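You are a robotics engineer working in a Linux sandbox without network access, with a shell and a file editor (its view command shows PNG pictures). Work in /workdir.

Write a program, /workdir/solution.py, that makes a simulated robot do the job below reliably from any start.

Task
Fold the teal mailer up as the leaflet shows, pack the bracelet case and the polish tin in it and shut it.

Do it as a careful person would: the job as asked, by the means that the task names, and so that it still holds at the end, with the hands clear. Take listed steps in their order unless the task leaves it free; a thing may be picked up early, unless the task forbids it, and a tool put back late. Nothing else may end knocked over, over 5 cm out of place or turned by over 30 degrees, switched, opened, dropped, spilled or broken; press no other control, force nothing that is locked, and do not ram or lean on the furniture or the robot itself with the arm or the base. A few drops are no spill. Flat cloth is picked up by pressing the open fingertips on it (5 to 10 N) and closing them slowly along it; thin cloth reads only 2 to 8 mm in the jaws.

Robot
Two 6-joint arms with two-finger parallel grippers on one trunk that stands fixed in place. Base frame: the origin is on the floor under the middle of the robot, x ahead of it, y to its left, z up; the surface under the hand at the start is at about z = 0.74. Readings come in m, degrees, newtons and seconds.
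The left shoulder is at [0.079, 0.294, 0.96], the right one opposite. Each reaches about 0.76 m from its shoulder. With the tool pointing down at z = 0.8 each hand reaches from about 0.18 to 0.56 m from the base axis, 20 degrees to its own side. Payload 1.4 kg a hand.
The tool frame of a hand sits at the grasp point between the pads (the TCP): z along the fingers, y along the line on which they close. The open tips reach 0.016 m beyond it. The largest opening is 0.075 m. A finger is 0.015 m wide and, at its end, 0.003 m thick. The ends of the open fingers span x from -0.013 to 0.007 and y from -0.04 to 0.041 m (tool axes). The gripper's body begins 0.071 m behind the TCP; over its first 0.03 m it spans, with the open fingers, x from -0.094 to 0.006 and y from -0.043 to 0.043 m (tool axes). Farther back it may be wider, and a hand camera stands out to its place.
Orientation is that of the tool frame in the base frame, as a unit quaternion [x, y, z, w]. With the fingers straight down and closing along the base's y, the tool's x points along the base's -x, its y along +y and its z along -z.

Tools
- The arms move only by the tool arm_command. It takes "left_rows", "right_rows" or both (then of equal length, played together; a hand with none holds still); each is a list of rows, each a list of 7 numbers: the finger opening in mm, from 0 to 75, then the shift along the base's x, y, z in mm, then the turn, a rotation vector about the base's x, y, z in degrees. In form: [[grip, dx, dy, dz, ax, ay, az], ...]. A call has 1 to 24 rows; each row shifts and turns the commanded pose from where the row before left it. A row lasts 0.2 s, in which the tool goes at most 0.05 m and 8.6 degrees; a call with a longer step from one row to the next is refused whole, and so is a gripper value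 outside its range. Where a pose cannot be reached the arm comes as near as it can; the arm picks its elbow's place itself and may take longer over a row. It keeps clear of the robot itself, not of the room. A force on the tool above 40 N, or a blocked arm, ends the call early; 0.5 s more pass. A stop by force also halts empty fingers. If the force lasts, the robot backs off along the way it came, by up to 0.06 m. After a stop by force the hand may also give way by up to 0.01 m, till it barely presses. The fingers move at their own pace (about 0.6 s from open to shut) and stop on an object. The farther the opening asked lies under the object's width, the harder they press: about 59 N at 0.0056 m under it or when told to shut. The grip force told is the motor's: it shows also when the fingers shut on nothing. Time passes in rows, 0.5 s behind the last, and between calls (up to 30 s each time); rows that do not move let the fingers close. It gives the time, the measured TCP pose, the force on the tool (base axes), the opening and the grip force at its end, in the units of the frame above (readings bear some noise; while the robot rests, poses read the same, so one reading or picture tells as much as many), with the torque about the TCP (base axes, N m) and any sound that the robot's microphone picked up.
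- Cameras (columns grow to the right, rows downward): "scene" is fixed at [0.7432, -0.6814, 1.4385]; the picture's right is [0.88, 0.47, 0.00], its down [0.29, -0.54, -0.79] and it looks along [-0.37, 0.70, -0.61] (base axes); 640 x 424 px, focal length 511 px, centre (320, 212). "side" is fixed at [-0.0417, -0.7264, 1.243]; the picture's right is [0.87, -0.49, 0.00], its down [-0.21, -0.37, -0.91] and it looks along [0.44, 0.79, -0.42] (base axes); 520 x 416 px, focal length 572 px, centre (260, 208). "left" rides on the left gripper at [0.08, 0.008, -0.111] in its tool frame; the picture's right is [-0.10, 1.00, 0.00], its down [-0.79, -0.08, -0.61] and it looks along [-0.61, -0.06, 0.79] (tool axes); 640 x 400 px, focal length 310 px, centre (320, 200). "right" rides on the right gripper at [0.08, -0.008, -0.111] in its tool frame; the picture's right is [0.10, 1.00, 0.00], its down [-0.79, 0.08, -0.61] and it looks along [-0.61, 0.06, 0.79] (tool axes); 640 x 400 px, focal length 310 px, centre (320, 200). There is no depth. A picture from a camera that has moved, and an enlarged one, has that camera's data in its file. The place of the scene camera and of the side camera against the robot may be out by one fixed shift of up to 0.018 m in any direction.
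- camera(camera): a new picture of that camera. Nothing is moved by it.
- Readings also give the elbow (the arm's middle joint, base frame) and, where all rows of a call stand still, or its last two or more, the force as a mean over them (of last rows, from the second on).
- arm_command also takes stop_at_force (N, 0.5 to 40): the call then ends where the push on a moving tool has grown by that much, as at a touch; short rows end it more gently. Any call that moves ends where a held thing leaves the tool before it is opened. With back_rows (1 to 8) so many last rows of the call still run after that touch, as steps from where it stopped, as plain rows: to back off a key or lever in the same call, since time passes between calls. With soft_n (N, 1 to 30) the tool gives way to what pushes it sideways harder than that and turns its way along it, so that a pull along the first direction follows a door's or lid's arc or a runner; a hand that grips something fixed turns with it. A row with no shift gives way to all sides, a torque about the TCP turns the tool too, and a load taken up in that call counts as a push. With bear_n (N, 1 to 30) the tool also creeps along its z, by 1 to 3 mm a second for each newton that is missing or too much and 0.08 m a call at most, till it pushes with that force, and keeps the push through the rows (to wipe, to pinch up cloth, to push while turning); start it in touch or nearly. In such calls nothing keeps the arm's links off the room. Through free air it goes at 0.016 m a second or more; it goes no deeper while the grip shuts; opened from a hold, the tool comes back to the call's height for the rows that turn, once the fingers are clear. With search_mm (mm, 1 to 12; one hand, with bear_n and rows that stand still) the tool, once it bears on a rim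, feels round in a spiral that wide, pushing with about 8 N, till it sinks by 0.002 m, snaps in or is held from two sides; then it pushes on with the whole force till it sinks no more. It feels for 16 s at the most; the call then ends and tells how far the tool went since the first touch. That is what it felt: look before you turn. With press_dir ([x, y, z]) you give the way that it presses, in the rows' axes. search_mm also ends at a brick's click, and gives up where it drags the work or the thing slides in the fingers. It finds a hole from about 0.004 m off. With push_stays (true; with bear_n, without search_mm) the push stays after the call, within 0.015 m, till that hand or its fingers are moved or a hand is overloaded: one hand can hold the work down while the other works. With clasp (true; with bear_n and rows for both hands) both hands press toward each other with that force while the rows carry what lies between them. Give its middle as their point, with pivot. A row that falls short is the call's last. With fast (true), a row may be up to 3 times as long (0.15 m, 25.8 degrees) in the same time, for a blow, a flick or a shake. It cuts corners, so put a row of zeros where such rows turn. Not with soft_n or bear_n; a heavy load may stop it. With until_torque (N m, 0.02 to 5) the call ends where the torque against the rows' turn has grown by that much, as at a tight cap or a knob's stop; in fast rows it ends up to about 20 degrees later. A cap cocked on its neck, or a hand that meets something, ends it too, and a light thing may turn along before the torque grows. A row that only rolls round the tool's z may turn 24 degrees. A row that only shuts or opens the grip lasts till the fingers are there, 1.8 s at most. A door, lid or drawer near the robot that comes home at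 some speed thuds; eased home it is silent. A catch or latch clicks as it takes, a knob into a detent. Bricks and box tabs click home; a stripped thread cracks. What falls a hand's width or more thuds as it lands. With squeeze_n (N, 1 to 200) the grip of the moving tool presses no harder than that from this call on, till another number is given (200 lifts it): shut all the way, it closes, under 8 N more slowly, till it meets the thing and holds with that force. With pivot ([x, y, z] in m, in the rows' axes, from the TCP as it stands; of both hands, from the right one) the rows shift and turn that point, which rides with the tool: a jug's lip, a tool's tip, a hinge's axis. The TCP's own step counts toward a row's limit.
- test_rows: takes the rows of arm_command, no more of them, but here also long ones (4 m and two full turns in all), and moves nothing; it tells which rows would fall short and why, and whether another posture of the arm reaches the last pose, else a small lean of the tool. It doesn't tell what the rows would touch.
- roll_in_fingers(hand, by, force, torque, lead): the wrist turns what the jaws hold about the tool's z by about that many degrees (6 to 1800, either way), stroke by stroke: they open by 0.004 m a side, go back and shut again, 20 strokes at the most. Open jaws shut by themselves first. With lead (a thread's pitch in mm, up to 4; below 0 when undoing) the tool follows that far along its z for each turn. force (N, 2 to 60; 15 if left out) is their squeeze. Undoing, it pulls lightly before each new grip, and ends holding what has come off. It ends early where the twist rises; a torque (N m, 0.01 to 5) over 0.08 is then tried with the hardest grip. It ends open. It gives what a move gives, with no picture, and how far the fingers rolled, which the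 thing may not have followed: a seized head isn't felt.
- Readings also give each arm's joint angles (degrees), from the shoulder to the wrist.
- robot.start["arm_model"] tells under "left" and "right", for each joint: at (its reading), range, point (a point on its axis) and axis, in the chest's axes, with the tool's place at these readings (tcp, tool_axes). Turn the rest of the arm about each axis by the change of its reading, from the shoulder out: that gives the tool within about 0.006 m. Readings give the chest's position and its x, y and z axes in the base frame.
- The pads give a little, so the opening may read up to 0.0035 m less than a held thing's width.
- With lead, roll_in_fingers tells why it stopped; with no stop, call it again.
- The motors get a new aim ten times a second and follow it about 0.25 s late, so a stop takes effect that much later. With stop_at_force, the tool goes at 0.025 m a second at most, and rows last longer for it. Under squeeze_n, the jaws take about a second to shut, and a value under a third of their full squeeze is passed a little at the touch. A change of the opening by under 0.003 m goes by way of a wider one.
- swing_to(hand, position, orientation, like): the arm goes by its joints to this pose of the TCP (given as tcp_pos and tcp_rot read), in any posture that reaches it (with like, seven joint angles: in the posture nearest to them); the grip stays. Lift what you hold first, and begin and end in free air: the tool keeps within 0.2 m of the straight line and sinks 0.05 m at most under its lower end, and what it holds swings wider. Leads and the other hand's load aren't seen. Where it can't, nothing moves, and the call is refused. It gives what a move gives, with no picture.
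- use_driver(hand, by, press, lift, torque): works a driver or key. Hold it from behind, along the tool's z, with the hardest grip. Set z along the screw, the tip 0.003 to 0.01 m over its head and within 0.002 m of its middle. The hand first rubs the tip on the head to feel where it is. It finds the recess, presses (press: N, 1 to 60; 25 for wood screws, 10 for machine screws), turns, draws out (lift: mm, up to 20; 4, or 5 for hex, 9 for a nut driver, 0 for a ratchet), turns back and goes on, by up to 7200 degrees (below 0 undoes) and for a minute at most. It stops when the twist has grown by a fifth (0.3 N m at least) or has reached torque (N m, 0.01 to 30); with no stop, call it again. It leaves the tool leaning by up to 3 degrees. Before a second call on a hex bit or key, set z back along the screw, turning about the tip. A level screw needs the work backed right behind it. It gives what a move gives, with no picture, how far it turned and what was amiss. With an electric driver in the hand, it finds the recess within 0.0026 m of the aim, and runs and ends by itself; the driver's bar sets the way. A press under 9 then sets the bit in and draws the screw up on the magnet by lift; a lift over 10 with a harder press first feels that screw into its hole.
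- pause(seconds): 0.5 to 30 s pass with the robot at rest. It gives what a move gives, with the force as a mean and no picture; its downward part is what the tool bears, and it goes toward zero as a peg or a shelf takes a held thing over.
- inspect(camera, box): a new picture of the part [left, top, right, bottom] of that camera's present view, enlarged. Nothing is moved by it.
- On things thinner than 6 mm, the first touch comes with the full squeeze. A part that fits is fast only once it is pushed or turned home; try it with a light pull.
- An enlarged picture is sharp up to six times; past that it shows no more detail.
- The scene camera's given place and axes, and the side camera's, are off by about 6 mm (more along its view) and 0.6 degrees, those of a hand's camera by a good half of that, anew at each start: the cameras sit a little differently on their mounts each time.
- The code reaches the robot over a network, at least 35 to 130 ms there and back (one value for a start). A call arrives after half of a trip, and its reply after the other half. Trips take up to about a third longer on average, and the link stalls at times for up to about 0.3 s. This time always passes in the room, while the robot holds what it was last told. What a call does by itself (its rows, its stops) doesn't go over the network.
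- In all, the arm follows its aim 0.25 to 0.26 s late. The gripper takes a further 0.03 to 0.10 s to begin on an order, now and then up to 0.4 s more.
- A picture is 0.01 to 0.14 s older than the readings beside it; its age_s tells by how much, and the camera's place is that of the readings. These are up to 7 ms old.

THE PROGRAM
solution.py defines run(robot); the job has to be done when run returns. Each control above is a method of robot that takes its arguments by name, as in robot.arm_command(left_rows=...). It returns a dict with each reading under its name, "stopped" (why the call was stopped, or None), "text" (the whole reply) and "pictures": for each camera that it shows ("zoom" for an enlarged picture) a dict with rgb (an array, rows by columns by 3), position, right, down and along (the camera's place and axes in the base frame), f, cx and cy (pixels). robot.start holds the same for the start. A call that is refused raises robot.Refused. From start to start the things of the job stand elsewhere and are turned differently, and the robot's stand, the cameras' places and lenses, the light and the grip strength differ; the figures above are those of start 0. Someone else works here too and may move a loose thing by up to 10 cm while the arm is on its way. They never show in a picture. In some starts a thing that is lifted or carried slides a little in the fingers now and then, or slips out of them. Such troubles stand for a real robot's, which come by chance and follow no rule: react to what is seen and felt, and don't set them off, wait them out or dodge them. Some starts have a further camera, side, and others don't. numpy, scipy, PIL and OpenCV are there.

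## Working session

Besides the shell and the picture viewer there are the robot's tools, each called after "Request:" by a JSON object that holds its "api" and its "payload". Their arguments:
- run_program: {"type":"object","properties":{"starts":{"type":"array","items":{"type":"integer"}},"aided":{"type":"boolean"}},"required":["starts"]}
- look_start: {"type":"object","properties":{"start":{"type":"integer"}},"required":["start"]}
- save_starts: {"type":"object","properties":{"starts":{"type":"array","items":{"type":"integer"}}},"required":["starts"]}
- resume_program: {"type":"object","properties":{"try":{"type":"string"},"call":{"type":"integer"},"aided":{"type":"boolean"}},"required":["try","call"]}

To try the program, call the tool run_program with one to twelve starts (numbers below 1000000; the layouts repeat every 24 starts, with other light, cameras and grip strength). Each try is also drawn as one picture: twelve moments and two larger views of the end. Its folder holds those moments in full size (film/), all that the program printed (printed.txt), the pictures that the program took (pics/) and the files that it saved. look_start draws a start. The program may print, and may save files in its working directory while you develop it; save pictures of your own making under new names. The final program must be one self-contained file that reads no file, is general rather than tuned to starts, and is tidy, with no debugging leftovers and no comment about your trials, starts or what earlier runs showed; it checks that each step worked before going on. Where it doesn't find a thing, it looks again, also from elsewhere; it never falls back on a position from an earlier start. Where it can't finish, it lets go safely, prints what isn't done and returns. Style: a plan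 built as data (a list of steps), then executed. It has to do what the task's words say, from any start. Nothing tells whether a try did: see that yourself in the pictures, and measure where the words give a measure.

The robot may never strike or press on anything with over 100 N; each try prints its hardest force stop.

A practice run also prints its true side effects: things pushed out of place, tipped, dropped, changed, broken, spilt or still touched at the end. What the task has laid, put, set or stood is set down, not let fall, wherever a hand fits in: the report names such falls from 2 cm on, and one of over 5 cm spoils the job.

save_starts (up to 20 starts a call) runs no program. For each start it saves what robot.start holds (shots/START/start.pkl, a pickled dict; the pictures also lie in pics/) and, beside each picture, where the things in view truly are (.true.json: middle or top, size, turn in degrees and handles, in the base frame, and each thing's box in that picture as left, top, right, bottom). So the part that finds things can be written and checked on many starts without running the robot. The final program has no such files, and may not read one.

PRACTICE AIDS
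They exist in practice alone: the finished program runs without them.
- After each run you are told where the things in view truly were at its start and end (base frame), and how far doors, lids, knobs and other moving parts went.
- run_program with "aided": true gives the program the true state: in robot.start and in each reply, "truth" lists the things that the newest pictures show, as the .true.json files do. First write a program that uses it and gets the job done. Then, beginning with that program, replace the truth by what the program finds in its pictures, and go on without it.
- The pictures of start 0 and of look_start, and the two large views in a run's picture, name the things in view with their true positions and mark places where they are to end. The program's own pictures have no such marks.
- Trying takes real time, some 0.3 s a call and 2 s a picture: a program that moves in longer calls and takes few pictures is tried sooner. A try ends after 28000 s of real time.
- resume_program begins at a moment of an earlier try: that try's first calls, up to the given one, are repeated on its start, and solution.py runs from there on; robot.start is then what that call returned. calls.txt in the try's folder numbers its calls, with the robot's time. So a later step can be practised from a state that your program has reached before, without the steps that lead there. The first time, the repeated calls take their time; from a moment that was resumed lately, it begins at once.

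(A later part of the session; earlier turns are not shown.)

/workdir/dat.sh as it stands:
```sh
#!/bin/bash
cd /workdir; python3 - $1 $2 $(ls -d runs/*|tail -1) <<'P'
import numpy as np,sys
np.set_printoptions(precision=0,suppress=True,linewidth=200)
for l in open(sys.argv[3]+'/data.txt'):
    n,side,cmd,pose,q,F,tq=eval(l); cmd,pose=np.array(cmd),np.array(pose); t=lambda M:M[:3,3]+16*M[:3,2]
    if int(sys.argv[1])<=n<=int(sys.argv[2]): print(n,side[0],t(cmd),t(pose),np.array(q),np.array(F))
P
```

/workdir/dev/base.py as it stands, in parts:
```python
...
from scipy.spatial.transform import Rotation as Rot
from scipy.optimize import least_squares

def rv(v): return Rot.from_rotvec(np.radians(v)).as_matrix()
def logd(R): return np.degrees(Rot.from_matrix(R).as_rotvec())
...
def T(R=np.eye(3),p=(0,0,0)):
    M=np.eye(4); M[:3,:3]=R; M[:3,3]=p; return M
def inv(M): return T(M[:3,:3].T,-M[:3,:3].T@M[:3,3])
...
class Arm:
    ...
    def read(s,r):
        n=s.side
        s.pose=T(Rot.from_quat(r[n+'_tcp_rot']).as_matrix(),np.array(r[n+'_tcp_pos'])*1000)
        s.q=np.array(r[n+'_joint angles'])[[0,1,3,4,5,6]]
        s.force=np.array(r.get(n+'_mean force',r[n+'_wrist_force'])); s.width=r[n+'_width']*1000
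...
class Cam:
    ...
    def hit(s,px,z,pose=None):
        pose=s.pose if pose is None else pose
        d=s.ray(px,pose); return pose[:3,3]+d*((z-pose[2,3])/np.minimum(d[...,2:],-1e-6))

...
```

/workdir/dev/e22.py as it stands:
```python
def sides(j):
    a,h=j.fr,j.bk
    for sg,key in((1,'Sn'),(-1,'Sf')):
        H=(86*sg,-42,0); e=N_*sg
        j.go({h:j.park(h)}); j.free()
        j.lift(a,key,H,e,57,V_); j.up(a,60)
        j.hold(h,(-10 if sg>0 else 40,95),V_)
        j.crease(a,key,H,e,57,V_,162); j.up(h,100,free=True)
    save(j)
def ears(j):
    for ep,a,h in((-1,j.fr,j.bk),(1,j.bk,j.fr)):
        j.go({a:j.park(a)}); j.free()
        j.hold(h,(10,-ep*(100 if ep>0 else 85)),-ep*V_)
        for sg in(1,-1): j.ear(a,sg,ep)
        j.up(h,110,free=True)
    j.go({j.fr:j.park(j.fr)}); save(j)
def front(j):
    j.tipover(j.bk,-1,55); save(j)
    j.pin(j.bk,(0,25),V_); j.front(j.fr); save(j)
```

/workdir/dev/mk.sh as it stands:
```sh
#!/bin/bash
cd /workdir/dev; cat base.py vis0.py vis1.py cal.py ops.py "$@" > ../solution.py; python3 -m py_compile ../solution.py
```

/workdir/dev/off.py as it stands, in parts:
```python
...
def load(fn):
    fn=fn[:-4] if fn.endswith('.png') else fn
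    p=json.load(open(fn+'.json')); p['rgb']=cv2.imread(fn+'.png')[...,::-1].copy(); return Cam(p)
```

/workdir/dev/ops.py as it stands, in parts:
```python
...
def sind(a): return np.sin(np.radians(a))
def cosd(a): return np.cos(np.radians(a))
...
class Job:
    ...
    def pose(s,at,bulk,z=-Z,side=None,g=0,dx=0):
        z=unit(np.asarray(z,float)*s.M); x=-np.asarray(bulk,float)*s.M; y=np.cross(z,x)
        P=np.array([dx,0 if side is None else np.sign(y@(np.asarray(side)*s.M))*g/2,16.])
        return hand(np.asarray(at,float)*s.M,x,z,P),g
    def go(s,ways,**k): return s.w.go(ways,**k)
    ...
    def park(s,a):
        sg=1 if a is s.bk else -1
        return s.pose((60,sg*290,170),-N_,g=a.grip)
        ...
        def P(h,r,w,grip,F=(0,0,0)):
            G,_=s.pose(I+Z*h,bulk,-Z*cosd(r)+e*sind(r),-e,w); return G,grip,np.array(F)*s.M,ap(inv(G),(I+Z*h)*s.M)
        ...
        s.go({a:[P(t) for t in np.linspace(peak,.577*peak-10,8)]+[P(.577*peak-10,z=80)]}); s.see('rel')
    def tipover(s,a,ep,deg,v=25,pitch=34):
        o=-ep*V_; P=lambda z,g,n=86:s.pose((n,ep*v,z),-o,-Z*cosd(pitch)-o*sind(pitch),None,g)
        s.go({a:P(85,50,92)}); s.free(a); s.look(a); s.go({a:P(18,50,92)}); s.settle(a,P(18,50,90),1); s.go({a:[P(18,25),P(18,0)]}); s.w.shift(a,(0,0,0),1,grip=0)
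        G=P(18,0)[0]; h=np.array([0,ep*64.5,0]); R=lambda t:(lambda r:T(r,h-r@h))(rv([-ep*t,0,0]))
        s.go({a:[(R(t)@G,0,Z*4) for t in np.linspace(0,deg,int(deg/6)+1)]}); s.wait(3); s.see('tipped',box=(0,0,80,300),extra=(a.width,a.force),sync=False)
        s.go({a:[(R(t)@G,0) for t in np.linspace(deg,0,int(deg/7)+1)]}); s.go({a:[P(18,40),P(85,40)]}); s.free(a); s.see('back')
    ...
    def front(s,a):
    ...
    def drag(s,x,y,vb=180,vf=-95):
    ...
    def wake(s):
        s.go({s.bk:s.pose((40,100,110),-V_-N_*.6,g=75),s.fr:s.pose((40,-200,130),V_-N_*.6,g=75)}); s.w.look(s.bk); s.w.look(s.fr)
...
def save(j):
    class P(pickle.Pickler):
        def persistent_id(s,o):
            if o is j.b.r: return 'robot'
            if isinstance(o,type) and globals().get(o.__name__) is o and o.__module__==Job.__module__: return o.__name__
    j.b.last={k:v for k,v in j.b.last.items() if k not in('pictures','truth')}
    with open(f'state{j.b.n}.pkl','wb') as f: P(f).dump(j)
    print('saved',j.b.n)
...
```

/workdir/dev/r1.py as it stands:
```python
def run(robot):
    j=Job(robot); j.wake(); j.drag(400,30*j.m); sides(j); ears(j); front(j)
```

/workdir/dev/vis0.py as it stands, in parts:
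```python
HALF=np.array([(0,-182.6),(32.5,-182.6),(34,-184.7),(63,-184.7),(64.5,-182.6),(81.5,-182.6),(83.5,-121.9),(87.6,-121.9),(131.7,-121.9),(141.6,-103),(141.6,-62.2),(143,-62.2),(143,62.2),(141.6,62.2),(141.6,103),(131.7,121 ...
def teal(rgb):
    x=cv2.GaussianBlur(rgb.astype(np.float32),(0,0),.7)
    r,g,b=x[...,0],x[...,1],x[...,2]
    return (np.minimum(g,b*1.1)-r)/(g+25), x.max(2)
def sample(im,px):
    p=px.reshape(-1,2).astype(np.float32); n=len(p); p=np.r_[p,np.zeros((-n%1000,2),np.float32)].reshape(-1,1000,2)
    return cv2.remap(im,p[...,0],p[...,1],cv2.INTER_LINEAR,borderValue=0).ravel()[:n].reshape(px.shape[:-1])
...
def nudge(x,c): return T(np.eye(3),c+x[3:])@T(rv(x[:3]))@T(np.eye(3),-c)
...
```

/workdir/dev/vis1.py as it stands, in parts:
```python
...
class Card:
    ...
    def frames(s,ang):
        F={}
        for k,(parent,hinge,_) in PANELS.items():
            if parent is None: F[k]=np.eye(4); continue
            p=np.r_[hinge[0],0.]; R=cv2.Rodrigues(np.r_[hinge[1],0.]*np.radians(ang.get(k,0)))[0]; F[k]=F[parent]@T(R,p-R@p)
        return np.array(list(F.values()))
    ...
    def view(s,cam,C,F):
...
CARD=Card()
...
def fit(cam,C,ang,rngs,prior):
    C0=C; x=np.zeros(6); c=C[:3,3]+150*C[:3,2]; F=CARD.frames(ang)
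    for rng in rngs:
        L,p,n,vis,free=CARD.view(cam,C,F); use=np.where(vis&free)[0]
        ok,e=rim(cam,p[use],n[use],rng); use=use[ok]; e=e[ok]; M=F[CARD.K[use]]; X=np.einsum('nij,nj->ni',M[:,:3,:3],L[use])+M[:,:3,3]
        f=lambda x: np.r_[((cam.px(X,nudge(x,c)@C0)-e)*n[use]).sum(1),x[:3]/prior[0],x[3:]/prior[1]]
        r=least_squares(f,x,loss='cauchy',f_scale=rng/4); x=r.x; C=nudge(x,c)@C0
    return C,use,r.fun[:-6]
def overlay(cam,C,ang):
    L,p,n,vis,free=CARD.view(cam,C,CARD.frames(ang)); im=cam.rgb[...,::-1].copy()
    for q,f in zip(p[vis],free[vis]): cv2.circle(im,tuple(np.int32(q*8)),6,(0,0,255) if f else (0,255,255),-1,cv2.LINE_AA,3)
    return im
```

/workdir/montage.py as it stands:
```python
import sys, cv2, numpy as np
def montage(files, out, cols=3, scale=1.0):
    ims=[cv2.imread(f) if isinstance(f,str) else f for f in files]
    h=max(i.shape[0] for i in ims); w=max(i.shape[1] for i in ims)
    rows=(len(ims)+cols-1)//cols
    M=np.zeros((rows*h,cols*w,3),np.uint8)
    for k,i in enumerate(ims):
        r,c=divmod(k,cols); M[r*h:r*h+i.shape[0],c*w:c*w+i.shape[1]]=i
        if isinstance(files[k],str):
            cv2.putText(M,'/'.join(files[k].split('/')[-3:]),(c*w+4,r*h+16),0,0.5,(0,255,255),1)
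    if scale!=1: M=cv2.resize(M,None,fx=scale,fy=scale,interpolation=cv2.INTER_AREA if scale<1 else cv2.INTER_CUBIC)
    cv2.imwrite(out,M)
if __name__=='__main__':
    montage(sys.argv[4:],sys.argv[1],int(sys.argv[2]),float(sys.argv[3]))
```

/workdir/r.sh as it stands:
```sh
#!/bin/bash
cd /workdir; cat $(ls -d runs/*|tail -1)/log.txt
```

```bash
cd /workdir/dev; python3 - <<'P'
s=open('ops.py').read()
s=s.replace("""    def tipover(s,a,ep,deg,v=25,pitch=34):
        o=-ep*V_; P=lambda z,g,n=86:s.pose((n,ep*v,z),-o,-Z*cosd(pitch)-o*sind(pitch),None,g)""","""    def tipover(s,a,ep,deg,v=25,pitch=-6):
        o=-ep*V_; P=lambda z,g,n=86:s.pose((n,ep*v,z),o,-Z*cosd(pitch)+o*sind(pitch),None,g)""").replace("P(18,","P(22,")
open('ops.py','w').write(s)
s=open('e22.py').read().replace("j.tipover(j.bk,-1,55); save(j)","j.go({j.bk:j.park(j.bk)}); j.tipover(j.fr,-1,55); j.go({j.fr:j.park(j.fr)}); save(j)")
open('e22.py','w').write(s)
open('r1.py','w').write("""def run(robot):
    j=Job(robot); j.wake(); j.drag(390,95*j.m); sides(j); j.drag(390,25*j.m,vf=-110); save(j); ears(j); front(j)
""")
P
./mk.sh e22.py r1.py
```

```text
(no output)
```

Request:
{"api": "run_program", "payload": {"starts": [8], "aided": true}}

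```text
start 8: the program crashed; ended at 104 s after 59 calls; force stops 1, the hardest at 40 N; side effects: post mailer is still touched; picture: runs/040_start8/film.png
truly, at the start (base frame, m): teal mailer middle [0.421, 0.046, 0.741], turned 167.0 degrees; bracelet case middle [0.548, 0.357, 0.748], turned -2.0 degrees; teal mailer inside top [0.421, 0.045, 0.742], turned 167.0 degrees; polish tin middle [0.363, -0.313, 0.748], turned 94.0 degrees; teal mailer right front ear middle [0.331, 0.161, 0.741], turned to -0.0 degrees (shut 90.0, open 0.0); teal mailer right lid wing middle [0.277, -0.111, 0.741], turned to 0.0 degrees (shut 90.0, open 0.0); teal mailer right back ear middle [0.289, -0.017, 0.741], turned to 0.0 degrees (shut 90.0, open 0.0); teal mailer right side middle [0.309, 0.072, 0.741], turned to -0.0 degrees (shut 90.0, open 0.0); teal mailer lid middle [0.379, -0.132, 0.741], turned to -0.0 degrees (shut 90.0, open 0.0); teal mailer back wall middle [0.399, -0.045, 0.741], turned to -0.0 degrees (shut 90.0, open 0.0); teal mailer front wall middle [0.442, 0.137, 0.741], turned to -0.0 degrees (shut 90.0, open 0.0); teal mailer wall top middle [0.449, 0.167, 0.741], turned to -0.0 degrees (shut 90.0, open 0.0); teal mailer inner wall middle [0.456, 0.196, 0.741], turned to -0.0 degrees (shut 90.0, open 0.0); teal mailer lid flap middle [0.359, -0.215, 0.741], turned to -0.0 degrees (shut 90.0, open 0.0); teal mailer left lid wing middle [0.479, -0.159, 0.741], turned to 0.0 degrees (shut 90.0, open 0.0); teal mailer left back ear middle [0.511, -0.069, 0.741], turned to 0.0 degrees (shut 90.0, open 0.0)
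truly, at the end (base frame, m): teal mailer middle [0.394, 0.098, 0.741], turned 178.0 degrees; bracelet case middle [0.548, 0.357, 0.748], turned -2.0 degrees; teal mailer inside top [0.394, 0.096, 0.742], turned 178.0 degrees; polish tin middle [0.363, -0.313, 0.748], turned 94.0 degrees; teal mailer left side middle [0.508, 0.094, 0.741], turned to 0.2 degrees (shut 90.0, open 0.0); teal mailer left front ear middle [0.511, 0.185, 0.741], turned to 0.1 degrees (shut 90.0, open 0.0); teal mailer front wall middle [0.397, 0.191, 0.741], turned to 0.0 degrees (shut 90.0, open 0.0); teal mailer left back ear middle [0.505, 0.002, 0.742], turned to 0.9 degrees (shut 90.0, open 0.0); teal mailer wall top middle [0.398, 0.222, 0.741], turned to 0.2 degrees (shut 90.0, open 0.0); teal mailer inner wall middle [0.399, 0.252, 0.741], turned to 0.1 degrees (shut 90.0, open 0.0); teal mailer back wall middle [0.391, 0.004, 0.741], turned to 0.0 degrees (shut 90.0, open 0.0); teal mailer right side middle [0.304, 0.1, 0.769], turned to 82.2 degrees (shut 90.0, open 0.0); teal mailer right front ear middle [0.306, 0.192, 0.769], turned to -1.1 degrees (shut 90.0, open 0.0); teal mailer lid flap middle [0.385, -0.17, 0.741], turned to 0.2 degrees (shut 90.0, open 0.0); teal mailer right lid wing middle [0.284, -0.085, 0.741], turned to 0.2 degrees (shut 90.0, open 0.0); teal mailer lid middle [0.388, -0.085, 0.741], turned to -0.0 degrees (shut 90.0, open 0.0)
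truly, parts that move: teal mailer right front ear turns from 90 (shut) to 0 (open) degrees: -0 at the start, -3.1 to 0.1 on the way, -1.1 at the end; teal mailer right lid wing turns from 90 (shut) to 0 (open) degrees: 0 at the start, 0 to 0.2 on the way, 0.2 at the end; teal mailer right back ear turns from 90 (shut) to 0 (open) degrees: 0 at the start, -3.4 to 0 on the way, -1.1 at the end; teal mailer right side turns from 90 (shut) to 0 (open) degrees: -0 at the start, -0 to 140.5 on the way, 82.2 at the end; teal mailer lid turns from 90 (shut) to 0 (open) degrees: -0 at the start, -0.1 to 0.3 on the way, -0 at the end; teal mailer back wall turns from 90 (shut) to 0 (open) degrees: -0 at the start, -0.1 to 0.1 on the way, 0 at the end; teal mailer front wall turns from 90 (shut) to 0 (open) degrees: -0 at the start, -0 to 0.1 on the way, 0 at the end; teal mailer wall top turns from 90 (shut) to 0 (open) degrees: -0 at the start, -0 to 0.2 on the way, 0.2 at the end
1.3 moved [-4. -3.] -1 tilt 0 [-5.1  2.4  3. ] [ 56.  -46.3  18.2]
35 rel Sn=82.8 Efn=-1.1 Ebn=-1.1 
45 pinch  moved [6. 1.] 1 tilt 0 [-4.4  0.  18.7] 55.5 0.0 55.5 0.1 [-8.2  1.4 27.5] [-14.5   6.3   5.8]
53 pinch  moved [-2. -1.] 0 tilt 0 [-4.2  0.1 18.4] 59.6 9.0 55.4 0.1 [-8.8  2.2 29.7] [-11.4   7.5   3.1]
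  [59] stopped in row 14 (left hand): the force on the tool passed its limit at 40 N (the readings are from after the stop); the commanded pose is now the measured one
Traceback (most recent call last):
  File "solution.py", line 469, in run
    j=Job(robot); j.wake(); j.drag(390,95*j.m); sides(j); j.drag(390,25*j.m,vf=-110); save(j); ears(j); front(j)
                                                ~~~~~^^^
  File "solution.py", line 454, in sides
    j.lift(a,key,H,e,57,V_); j.up(a,60)
    ~~~~~~^^^^^^^^^^^^^^^^^
  File "solution.py", line 375, in lift
    ex=s.pinch(a,H,e,L,th,bulk); s.see('pinch',extra=ex)
  File "solution.py", line 354, in pinch
    s.go({a:[P(0,r,w,L-1,Z*force+e*4*min(1,(r+3)/6)) for r in np.r_[-1.5,-.5,.5,2,np.arange(4,roll+1,2.5)]]})
    ~~~~^^^^^^^^^^^^^^^^^^^^^^^^^^^^^^^^^^^^^^^^^^^^^^^^^^^^^^^^^^^^^^^^^^^^^^^^^^^^^^^^^^^^^^^^^^^^^^^^^^^^^
  File "solution.py", line 318, in go
    def go(s,ways,**k): return s.w.go(ways,**k)
                               ~~~~~~^^^^^^^^^^
  File "solution.py", line 259, in go
    return s.b.go({a:[(s.aim(a,w[0],*w[2:]),w[1]) if isinstance(w,tuple) else s.aim(a,w) for w in (ws if isinstance(ws,list) else [ws])] for a,ws in ways.items()},**k)
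           ~~~~~~^^^^^^^^^^^^^^^^^^^^^^^^^^^^^^^^^^^^^^^^^^^^^^^^^^^^^^^^^^^^^^^^^^^^^^^^^^^^^^^^^^^^^^^^^^^^^^^^^^^^^^^^^^^^^^^^^^^^^^^^^^^^^^^^^^^^^^^^^^^^^^^^^^^^^^
  File "solution.py", line 84, in go
    return s.play({a:s.rows(a,w if isinstance(w,list) else [w],step,turn) for a,w in ways.items()},**k)
           ~~~~~~^^^^^^^^^^^^^^^^^^^^^^^^^^^^^^^^^^^^^^^^^^^^^^^^^^^^^^^^^^^^^^^^^^^^^^^^^^^^^^^^^^^^^^
  File "solution.py", line 79, in play
    if 'limit' in r['text']: raise RuntimeError(r['stopped'])
                             ^^^^^^^^^^^^^^^^^^^^^^^^^^^^^^^^
RuntimeError: stopped in row 14 (left hand): the force on the tool passed its limit at 40 N (the readings are from after the stop); the commanded pose is now the measured one
```

```bash
cd /workdir; ./r.sh; ./dat.sh 12 59
```

```text
mount left [ 5.6  3.1 -5.2] [-0.1  0.4  0.2 -0.4]
mount right [ 2.3 -1.3  0.4] [-0.2  1.5  0.1 -1.6]
look right 216 0.3 [ 0.6 -1.1  0.9] [-0.2  2.  -0.7]
look left 120 0.4 [ 11.6 -21.2  -9.8] [ 6.2 -0.9 -1.9]
13 drag  moved [2. 1.] -2 tilt 0
look left 150 0.3 [-12.6  -0.5   9.8] [-8.2  2.9 -1.2]
23 pinch Sn=14.7  [-6.   1.2 26.5] 65.5 9.1 58.3 4.4 [-6.6  0.9 11.7] [ 2.8 -2.1 -0.8]
32 peak Sn=140.5 Efn=-3.1 Ebn=-3.4 Ebf=1.3 moved [-4. -3.] -1 tilt 0 [-5.1  2.4  3. ] [ 56.  -46.3  18.2]
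35 rel Sn=82.8 Efn=-1.1 Ebn=-1.1 
look left 61 0.1 [ 8.5 14.3 -0.2] [-0.6 -0.4  0.1]
45 pinch  moved [6. 1.] 1 tilt 0 [-4.4  0.  18.7] 55.5 0.0 55.5 0.1 [-8.2  1.4 27.5] [-14.5   6.3   5.8]
look left 79 0.1 [-1.1  7.7 -3.5] [-0.2 -1.7 -0.3]
53 pinch  moved [-2. -1.] 0 tilt 0 [-4.2  0.1 18.4] 59.6 9.0 55.4 0.1 [-8.8  2.2 29.7] [-11.4   7.5   3.1]
look left 72 0.1 [-1.3  0.9  0.1] [-0.   0.1 -0.2]
12 r [391. -86. 841.] [389. -86. 839.] [21. 34. 93. 47. 69. 22.] [ 1. -0. -2.]
12 l [395. 165. 842.] [393. 164. 840.] [13. 30. 98. 49. 76. 16.] [-1.  1. -2.]
14 r [ 318. -193.  913.] [ 320. -191.  912.] [ 19.  13. 102.  66.  88.  20.] [3. 3. 1.]
15 l [281. 117. 788.] [280. 118. 788.] [ 50.  20. 125.  32.  98. -39.] [ 2. -2. -0.]
17 l [268. 115. 747.] [268. 113. 750.] [ 48.  23. 132.  19.  90. -41.] [-0.  2.  2.]
18 l [255. 110. 712.] [266. 114. 740.] [ 48.  24. 133.  16.  90. -40.] [-6.  2. 26.]
19 l [255. 110. 712.] [270. 114. 739.] [ 48.  24. 133.  15.  91. -40.] [-6.  1. 26.]
20 l [301. 123. 722.] [277. 123. 750.] [ 37.  44. 101.  56.  75. -57.] [-7.  1. 12.]
22 l [273. 123. 784.] [270. 123. 783.] [ 37.  38. 102.  60.  74. -56.] [ 3. -2. -2.]
24 l [271. 124. 797.] [269. 124. 796.] [ 37.  37. 101.  63.  74. -56.] [ 0.  0. -1.]
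25 r [396.  -3. 748.] [400.  -5. 751.] [29. 49. 90. 28. 68. 33.] [-1.  0.  1.]
26 r [401. -23. 683.] [400.  -6. 740.] [29. 50. 91. 26. 68. 33.] [-4. -6. 22.]
27 l [269. 115. 745.] [270. 114. 749.] [ 46.  24. 130.  21.  88. -43.] [-0.  0.  2.]
28 l [372. 108. 753.] [359. 113. 758.] [ 36.  36. 106.  36.  87. -52.] [-2.  1.  3.]
29 l [384. 104. 748.] [361. 114. 753.] [ 36.  39. 103.  39.  87. -52.] [-6.  2.  4.]
30 l [384. 102. 750.] [361. 114. 754.] [ 36.  39. 103.  39.  87. -52.] [-6.  3.  3.]
33 l [326. 118. 781.] [325. 118. 782.] [ 39.  26. 117.  34.  87. -51.] [ 3. -1. -1.]
34 l [327. 122. 839.] [325. 122. 836.] [ 38.  19. 112.  46.  87. -51.] [ 1. -1. -2.]
36 r [402.  -3. 841.] [402.  -5. 837.] [29. 40. 85. 42. 67. 33.] [-6. -3. -1.]
37 r [ 318. -189.  913.] [ 320. -187.  913.] [ 19.  14. 102.  66.  88.  21.] [3. 2. 0.]
38 l [495.  99. 776.] [493.  98. 776.] [ 28.  59.  58.  61.  87. -62.] [-7.  4. -1.]
40 l [505. 111. 744.] [503. 110. 749.] [ 27.  63.  58.  58.  87. -63.] [-4.  2.  1.]
41 l [513. 106. 678.] [505. 109. 739.] [ 26.  65.  56.  58.  87. -63.] [-11.   3.  21.]
42 l [513. 106. 678.] [514. 109. 738.] [ 27.  65.  56.  56.  88. -63.] [-4.  0. 19.]
43 l [464. 102. 689.] [505. 108. 761.] [ 32.  41. 109.  -1. 102. -59.] [-8.  1. 28.]
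44 l [501. 116. 787.] [499. 118. 784.] [ 31.  37. 106.   9.  99. -61.] [-1.  1. -2.]
46 l [498. 114. 775.] [493. 115. 777.] [ 26.  57.  62.  59.  86. -63.] [-3.  2. -1.]
48 l [498. 121. 747.] [498. 119. 750.] [ 26.  58.  67.  52.  87. -63.] [ 8. -4. -2.]
49 l [504. 115. 685.] [497. 119. 739.] [ 26.  60.  66.  52.  87. -62.] [-10.   3.  20.]
50 l [504. 115. 685.] [503. 119. 738.] [ 26.  60.  66.  50.  88. -62.] [-4.  0. 18.]
51 l [456. 111. 695.] [493. 117. 762.] [ 32.  38. 114.  -4. 103. -58.] [-9.  2. 30.]
52 l [491. 126. 791.] [489. 127. 789.] [ 31.  34. 111.   6. 101. -60.] [ 1. -2. -2.]
54 l [500. 124. 779.] [497. 123. 781.] [ 26.  55.  66.  56.  87. -63.] [-6.  3.  0.]
56 l [499. 123. 747.] [500. 122. 752.] [ 26.  58.  67.  52.  87. -63.] [-4.  1.  2.]
57 l [504. 116. 684.] [500. 121. 738.] [ 26.  60.  67.  50.  87. -62.] [-7.  2. 19.]
58 l [504. 116. 684.] [505. 120. 738.] [ 26.  60.  66.  50.  88. -62.] [-1. -0. 18.]
59 l [456. 112. 696.] [500. 121. 771.] [ 32.  38. 113.  -5. 104. -59.] [ 1. -0.  2.]
```

```bash
cd /workdir; ls runs/040_start8/film runs/040_start8/pics | head -60; python3 - <<'P'
import numpy as np
from scipy.spatial.transform import Rotation as R
np.set_printoptions(precision=1,suppress=True,linewidth=200)
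for l in open('runs/040_start8/data.txt'):
    n,side,cmd,pose,q,F,tq=eval(l); cmd,pose=np.array(cmd),np.array(pose)
    if n in(17,18,19,20,40,41,42,43,48,49,50,51,59): print(n,cmd[:3,2]*57.3,pose[:3,2]*57.3,pose[:3,1]*57.3,np.array(tq))
P
```

```text
runs/040_start8/film:
00_0s.png
01_7s.png
02_19s.png
03_28s.png
04_40s.png
05_48s.png
06_62s.png
07_67s.png
08_79s.png
09_87s.png
10_99s.png
11_104s.png

runs/040_start8/pics:
000_left.json
000_left.png
000_right.json
000_right.png
000_scene.json
000_scene.png
000_side.json
000_side.png
001_zoom.json
001_zoom.png
002_zoom.json
002_zoom.png
004_right.json
004_right.png
005_left.json
005_left.png
015_zoom.json
015_zoom.png
019_left.json
019_left.png
028_zoom.json
028_zoom.png
040_zoom.json
040_zoom.png
043_zoom.json
043_zoom.png
048_left.json
048_left.png
056_zoom.json
056_zoom.png
058_left.json
058_left.png
066_zoom.json
066_zoom.png
068_left.json
068_left.png
17 [  4.1  -5.2 -56.9] [  4.5  -5.  -56.9] [57.1  1.7  4.4] [ 0.1 -0.  -0. ]
18 [  1.1  -8.2 -56.7] [  4.5  -5.5 -56.9] [57.1  1.9  4.4] [ 0.3 -0.7 -0. ]
19 [  1.1  -8.2 -56.7] [  5.8  -5.2 -56.8] [57.   2.   5.7] [ 0.2 -0.7  0. ]
20 [-20.   -0.5 -53.7] [-24.3  -0.2 -51.9] [ 51.9  -1.  -24.3] [-0.  -0.3  0.1]
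40 [ -0.4  -3.9 -57.2] [ -0.4  -3.6 -57.2] [57.3  0.1 -0.4] [0. 0. 0.]
41 [  0.5  -5.7 -57. ] [ -0.8  -3.2 -57.2] [57.3  0.8 -0.8] [-0.1 -0.5 -0. ]
42 [  0.5  -5.7 -57. ] [  1.4  -3.  -57.2] [57.3  0.5  1.4] [ 0.  -0.2  0. ]
43 [ 22.5 -10.4 -51.7] [ 31.6  -5.5 -47.5] [47.8  4.  31.3] [0.5 1.  0.1]
48 [  1.4  -4.2 -57.1] [  1.5  -4.4 -57.1] [57.3  1.4  1.4] [0.1 0.1 0.1]
49 [  2.   -6.2 -56.9] [  0.7  -3.9 -57.2] [57.3  2.2  0.6] [-0.1 -0.5 -0.1]
50 [  2.   -6.2 -56.9] [  2.3  -3.7 -57.1] [57.2  2.1  2.2] [0.2 0.5 0.1]
51 [ 24.  -10.  -51.1] [ 32.2  -5.3 -47.1] [47.4  5.  31.9] [ 0.4  1.2 -0.1]
59 [ 23.9 -10.  -51.1] [ 33.7  -4.2 -46.2] [46.3  5.  33.3] [ 0.1  0.  -0. ]
```

View /workdir/runs/040_start8/film.png

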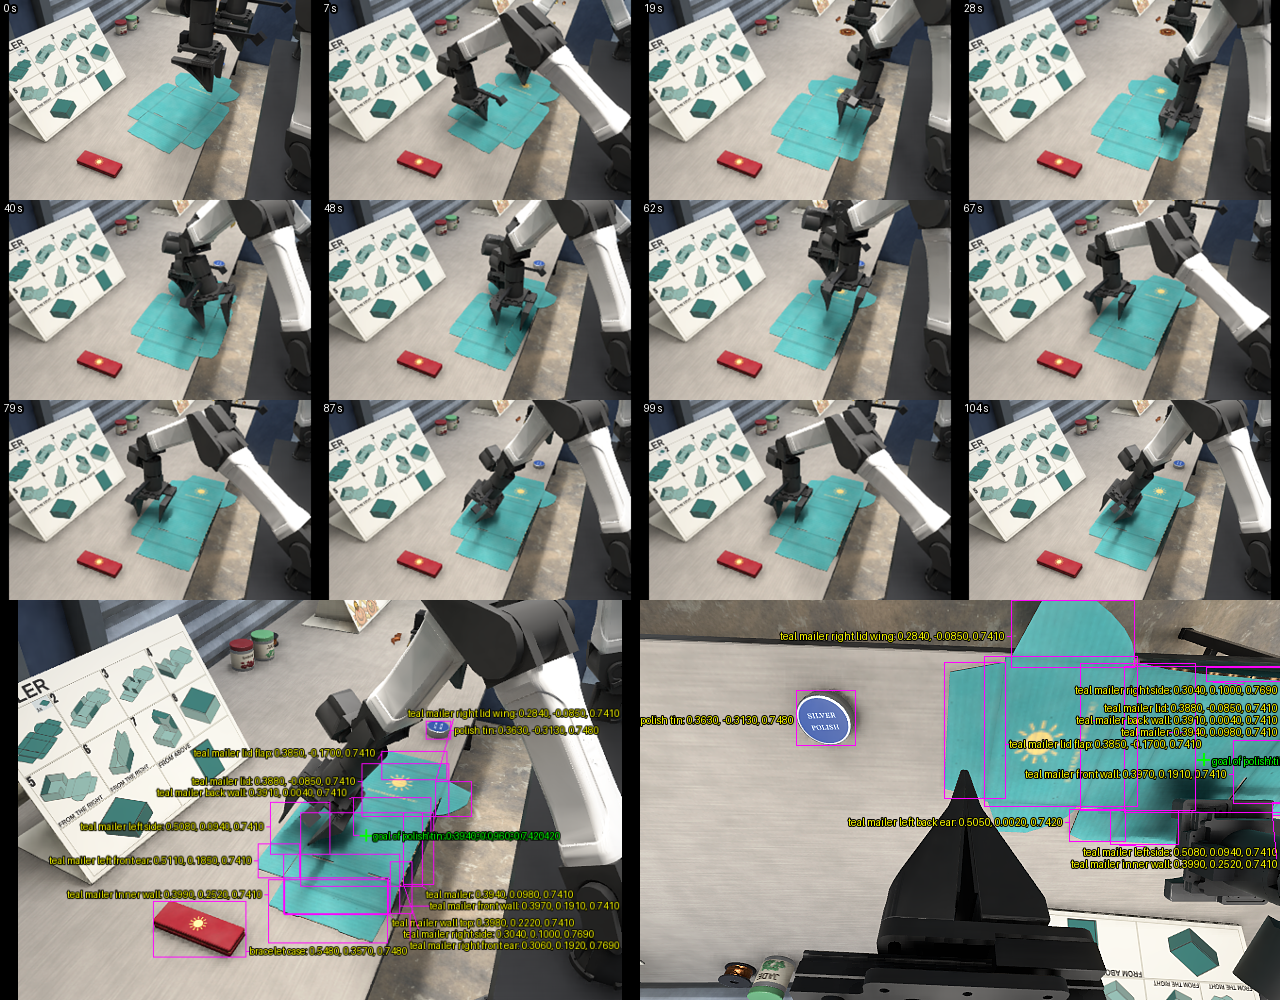

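```bash
cd /workdir/dev; cat > t1.py <<'P'
for f in('base','vis0','vis1','off'): exec(open(f+'.py').read())
ims=[]
for fn,B in(('005_left',(421,46,167)),('019_left',(388,94,178)),('004_right',(421,46,167))):
    cam=load('../runs/040_start8/pics/'+fn); B=T(rv([0,0,B[2]]),[B[0],B[1],740.8]); C0=inv(B)@cam.pose
    C,use,res=fit(cam,C0,{},(40,25,12,6,3,2),(5,20))
    print(fn,len(use),np.median(abs(res)),C[:3,3]-C0[:3,3],logd(C[:3,:3]@C0[:3,:3].T))
    ims.append(overlay(cam,C,{}))
cv2.imwrite('../pics/m.png',np.vstack([np.hstack(ims[:2]),np.hstack([ims[2],ims[2]*0])]))
P
python3 t1.py
```

```text
005_left 120 0.43686737875929743 [  6.9 -42.1 -13.6] [ 6.2 -0.9 -1.9]
019_left 150 0.2583936186334955 [-22.5 -14.8  14.5] [-5.8 -2.6 -3.1]
004_right 216 0.2626438965665934 [ 6.1  1.4 -1.2] [-0.2  2.  -0.7]
```

View /workdir/pics/m.png

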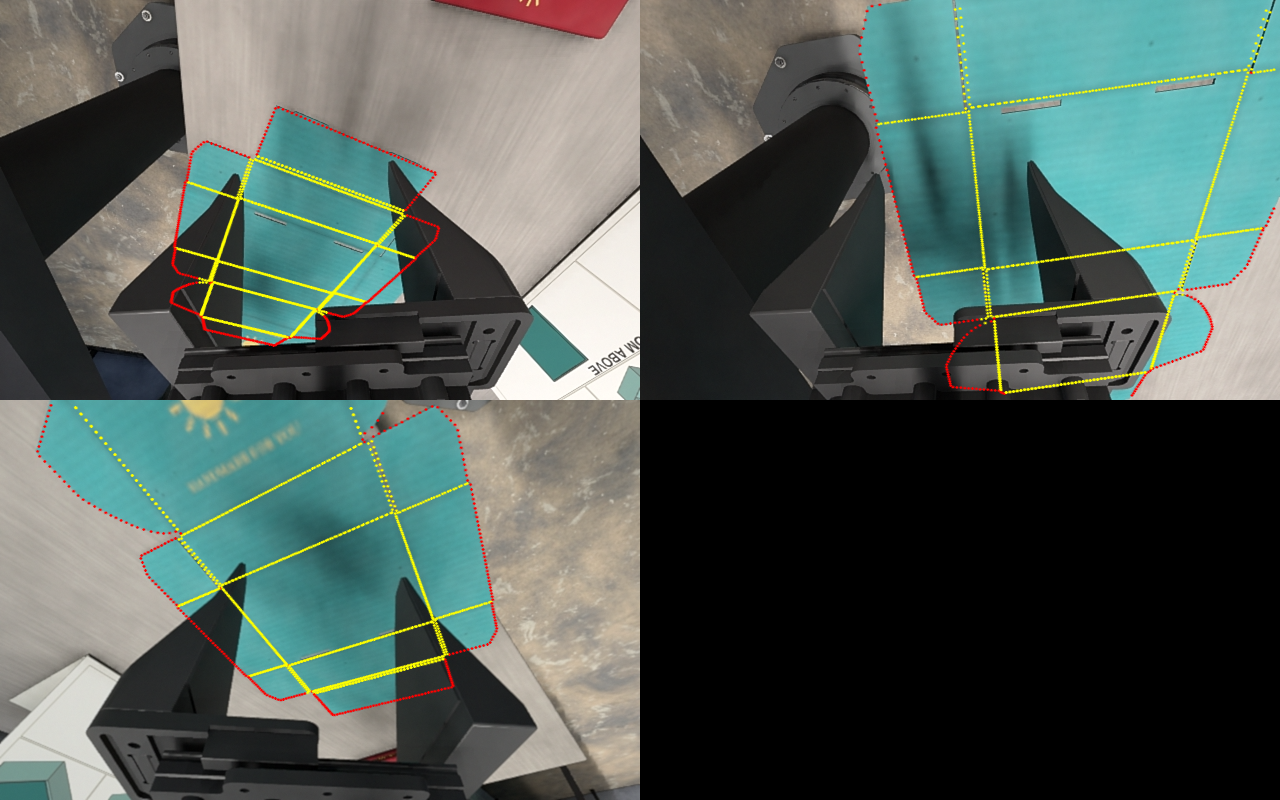

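```bash
cd /workdir/dev; cat >> vis1.py <<'P'
def flatmap():
    m=np.zeros((800,600),'u1'); cv2.fillPoly(m,[np.int32((np.r_[HALF,HALF[::-1]*[-1,1]]+[300,350])*8)],1,shift=3)
    return cv2.distanceTransform(1-m,cv2.DIST_L2,5)-cv2.distanceTransform(m,cv2.DIST_L2,5)
FLAT=flatmap()
def contour(cam):
    if not hasattr(cam,'t'): cam.t,cam.v=teal(cam.rgb)
    m=cv2.morphologyEx((cam.t>.16).astype('u1'),cv2.MORPH_OPEN,np.ones((3,3),'u1')); out=[]
    for c in cv2.findContours(m,cv2.RETR_EXTERNAL,cv2.CHAIN_APPROX_NONE)[0]:
        if len(c)<60: continue
        c=c[:,0].astype(float); t=np.roll(c,-3,0)-np.roll(c,3,0); n=np.c_[-t[:,1],t[:,0]]/(np.linalg.norm(t,axis=1)[:,None]+1e-9)
        vi=sample(cam.v,c-3*n); ok=(np.minimum(sample(cam.v,c+3*n),sample(cam.v,c+6*n))>.62*vi)&(sample(cam.t,c-3*n)>.2)&(sample(cam.t,c+4*n)<.08)
        out.append((c+.5*n)[ok][::2])
    return np.concatenate(out)
def coarse(cam,C0,prior=(4,20)):
    px=contour(cam); c=C0[:3,3]+150*C0[:3,2]; best=None
    def f(x):
        C=nudge(x,c)@C0; P=cam.hit(px,0,C); g=np.clip(P[:,:2]+[300,350],0,[598,798])
        return np.r_[map_coordinates(FLAT,g.T[::-1],order=1)*250/np.linalg.norm(P-C[:3,3],axis=1),x[:3]/prior[0]*2,x[3:]/prior[1]*2]
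    x=np.zeros(6)
    for sc in(15,6,2): x=least_squares(f,x,loss='cauchy',f_scale=sc,x_scale=[1,1,1,4,4,4]).x
    return nudge(x,c)@C0,np.mean(abs(f(x)[:-6])<2)
P
sed -i 's/^from scipy.optimize import least_squares/from scipy.optimize import least_squares\nfrom scipy.ndimage import map_coordinates/' base.py
sed -i 's/    C,use,res=fit(cam,C0,{},(40,25,12,6,3,2),(5,20))/    C1,sc=coarse(cam,C0); print(sc); C,use,res=fit(cam,C1,{},(5,3,2),(2,8))/' t1.py; time python3 t1.py
```

```text
0.5480427046263345
005_left 121 0.4386268516633046 [  7.1 -42.2 -13.6] [ 6.1 -0.9 -1.9]
0.34349030470914127
019_left 146 0.2372772470770385 [-23.6 -16.5  15. ] [-5.7 -2.8 -3.2]
0.8423326133909287
004_right 216 0.25861984146989825 [ 6.1  1.4 -1.2] [-0.2  2.  -0.7]
real	0m1.323s
user	0m1.404s
sys	0m0.093s
```

View /workdir/pics/m.png

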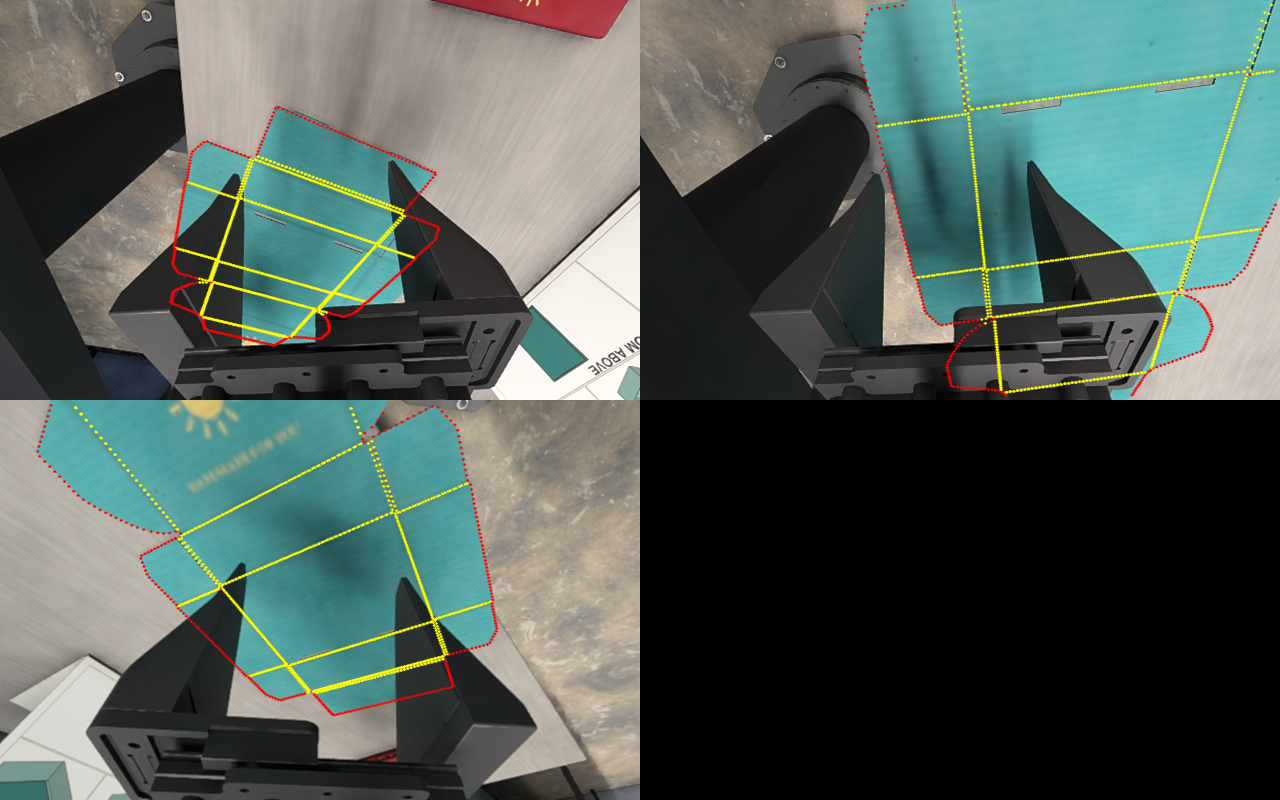

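```bash
cd /workdir/dev; cat > t2.py <<'P'
for f in('base','vis0','vis1','off'): exec(open(f+'.py').read())
cam=load('../runs/040_start8/pics/005_left'); B=T(rv([0,0,167]),[421,46,740.8]); C0=inv(B)@cam.pose
ims=[]
for x in([0,0,0,0,0,0],[-5,-3,-3,0,-20,0]):
    C1,sc=coarse(cam,nudge(np.array(x,float),C0[:3,3]+150*C0[:3,2])@C0); C,use,res=fit(cam,C1,{},(5,3,2),(2,8))
    print(sc,len(use),np.median(abs(res)),C[:3,3]-C0[:3,3],logd(C[:3,:3]@C0[:3,:3].T))
    im=cv2.resize(cam.rgb[80:360,150:470,::-1],None,fx=2.5,fy=2.5,interpolation=cv2.INTER_CUBIC)
    L,p,n,vis,free=CARD.view(cam,C,CARD.frames({}))
    for q in p[vis&free]: cv2.circle(im,tuple(np.int32((q-[150,80]+.5)*2.5)),1,(0,0,255),-1)
    for q in contour(cam): cv2.circle(im,tuple(np.int32((q-[150,80]+.5)*2.5)),0,(0,255,255),-1)
    ims.append(im)
cv2.imwrite('../pics/m.png',np.hstack(ims))
P
python3 t2.py
```

```text
0.5480427046263345 121 0.4386268516633046 [  7.1 -42.2 -13.6] [ 6.1 -0.9 -1.9]
0.6298932384341637 121 0.4496107298239001 [  7.1 -42.2 -13.5] [ 6.1 -0.9 -1.9]
```

View /workdir/pics/m.png

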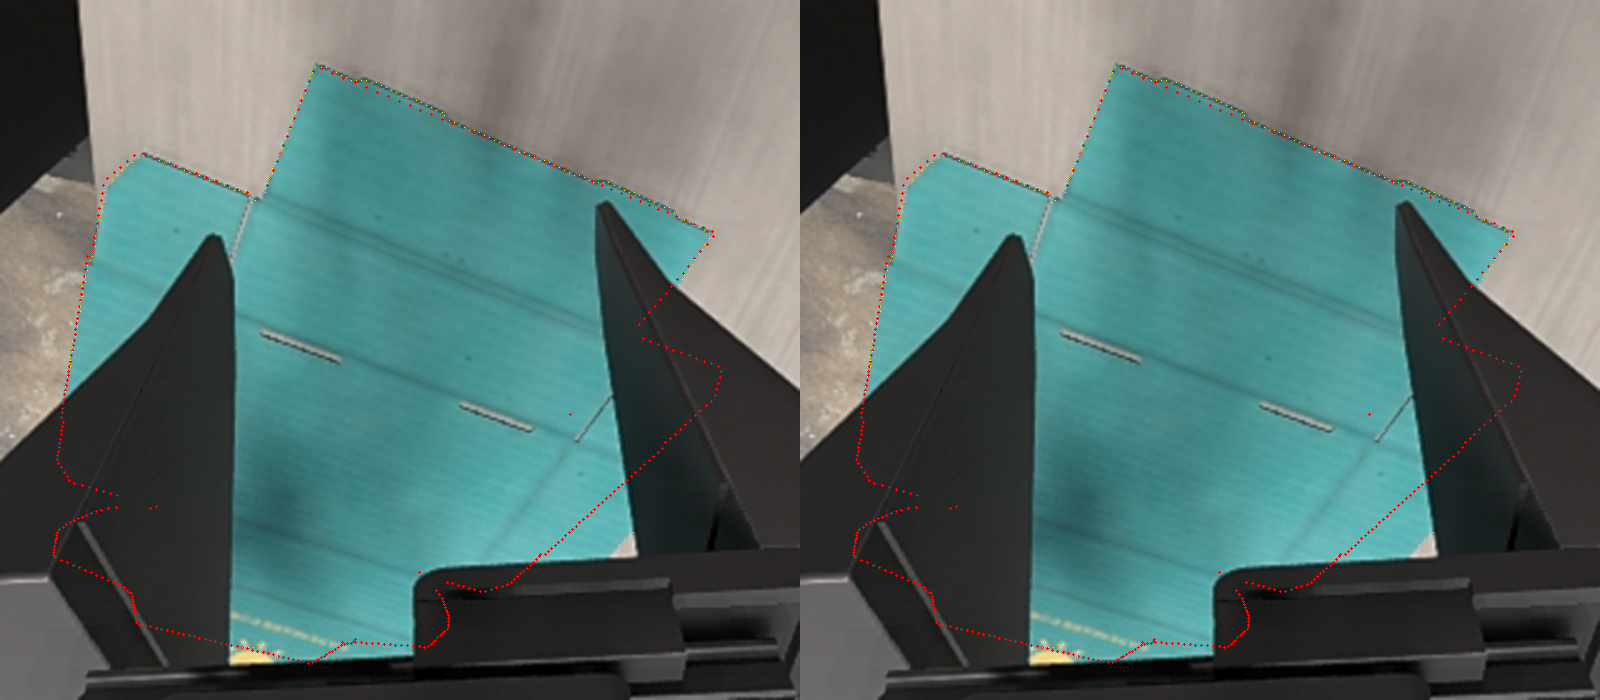

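```bash
cd /workdir; ls runs | tail -8; ls runs/03[678]*/pics/*{left,right}.png | grep -v 000_; python3 montage.py pics/m.png 2 1 runs/040_start8/pics/048_left.png $(ls runs/03[78]*/pics/*{left,right}.png | grep -v 000_ | tail -2) runs/040_start8/pics/043_zoom.png
```

```text
033_start22
034_start22
035_start22
036_start22
037_start22
038_start22
039_start8
040_start8
runs/036_start22/pics/101_right.png
runs/036_start22/pics/116_right.png
runs/036_start22/pics/136_left.png
runs/036_start22/pics/151_left.png
runs/037_start22/pics/102_right.png
runs/037_start22/pics/114_right.png
runs/037_start22/pics/131_left.png
runs/037_start22/pics/142_left.png
runs/037_start22/pics/156_right.png
runs/037_start22/pics/169_right.png
runs/037_start22/pics/175_left.png
runs/038_start22/pics/102_right.png
runs/038_start22/pics/114_right.png
runs/038_start22/pics/131_left.png
runs/038_start22/pics/142_left.png
runs/038_start22/pics/156_right.png
runs/038_start22/pics/169_right.png
runs/038_start22/pics/174_left.png
```

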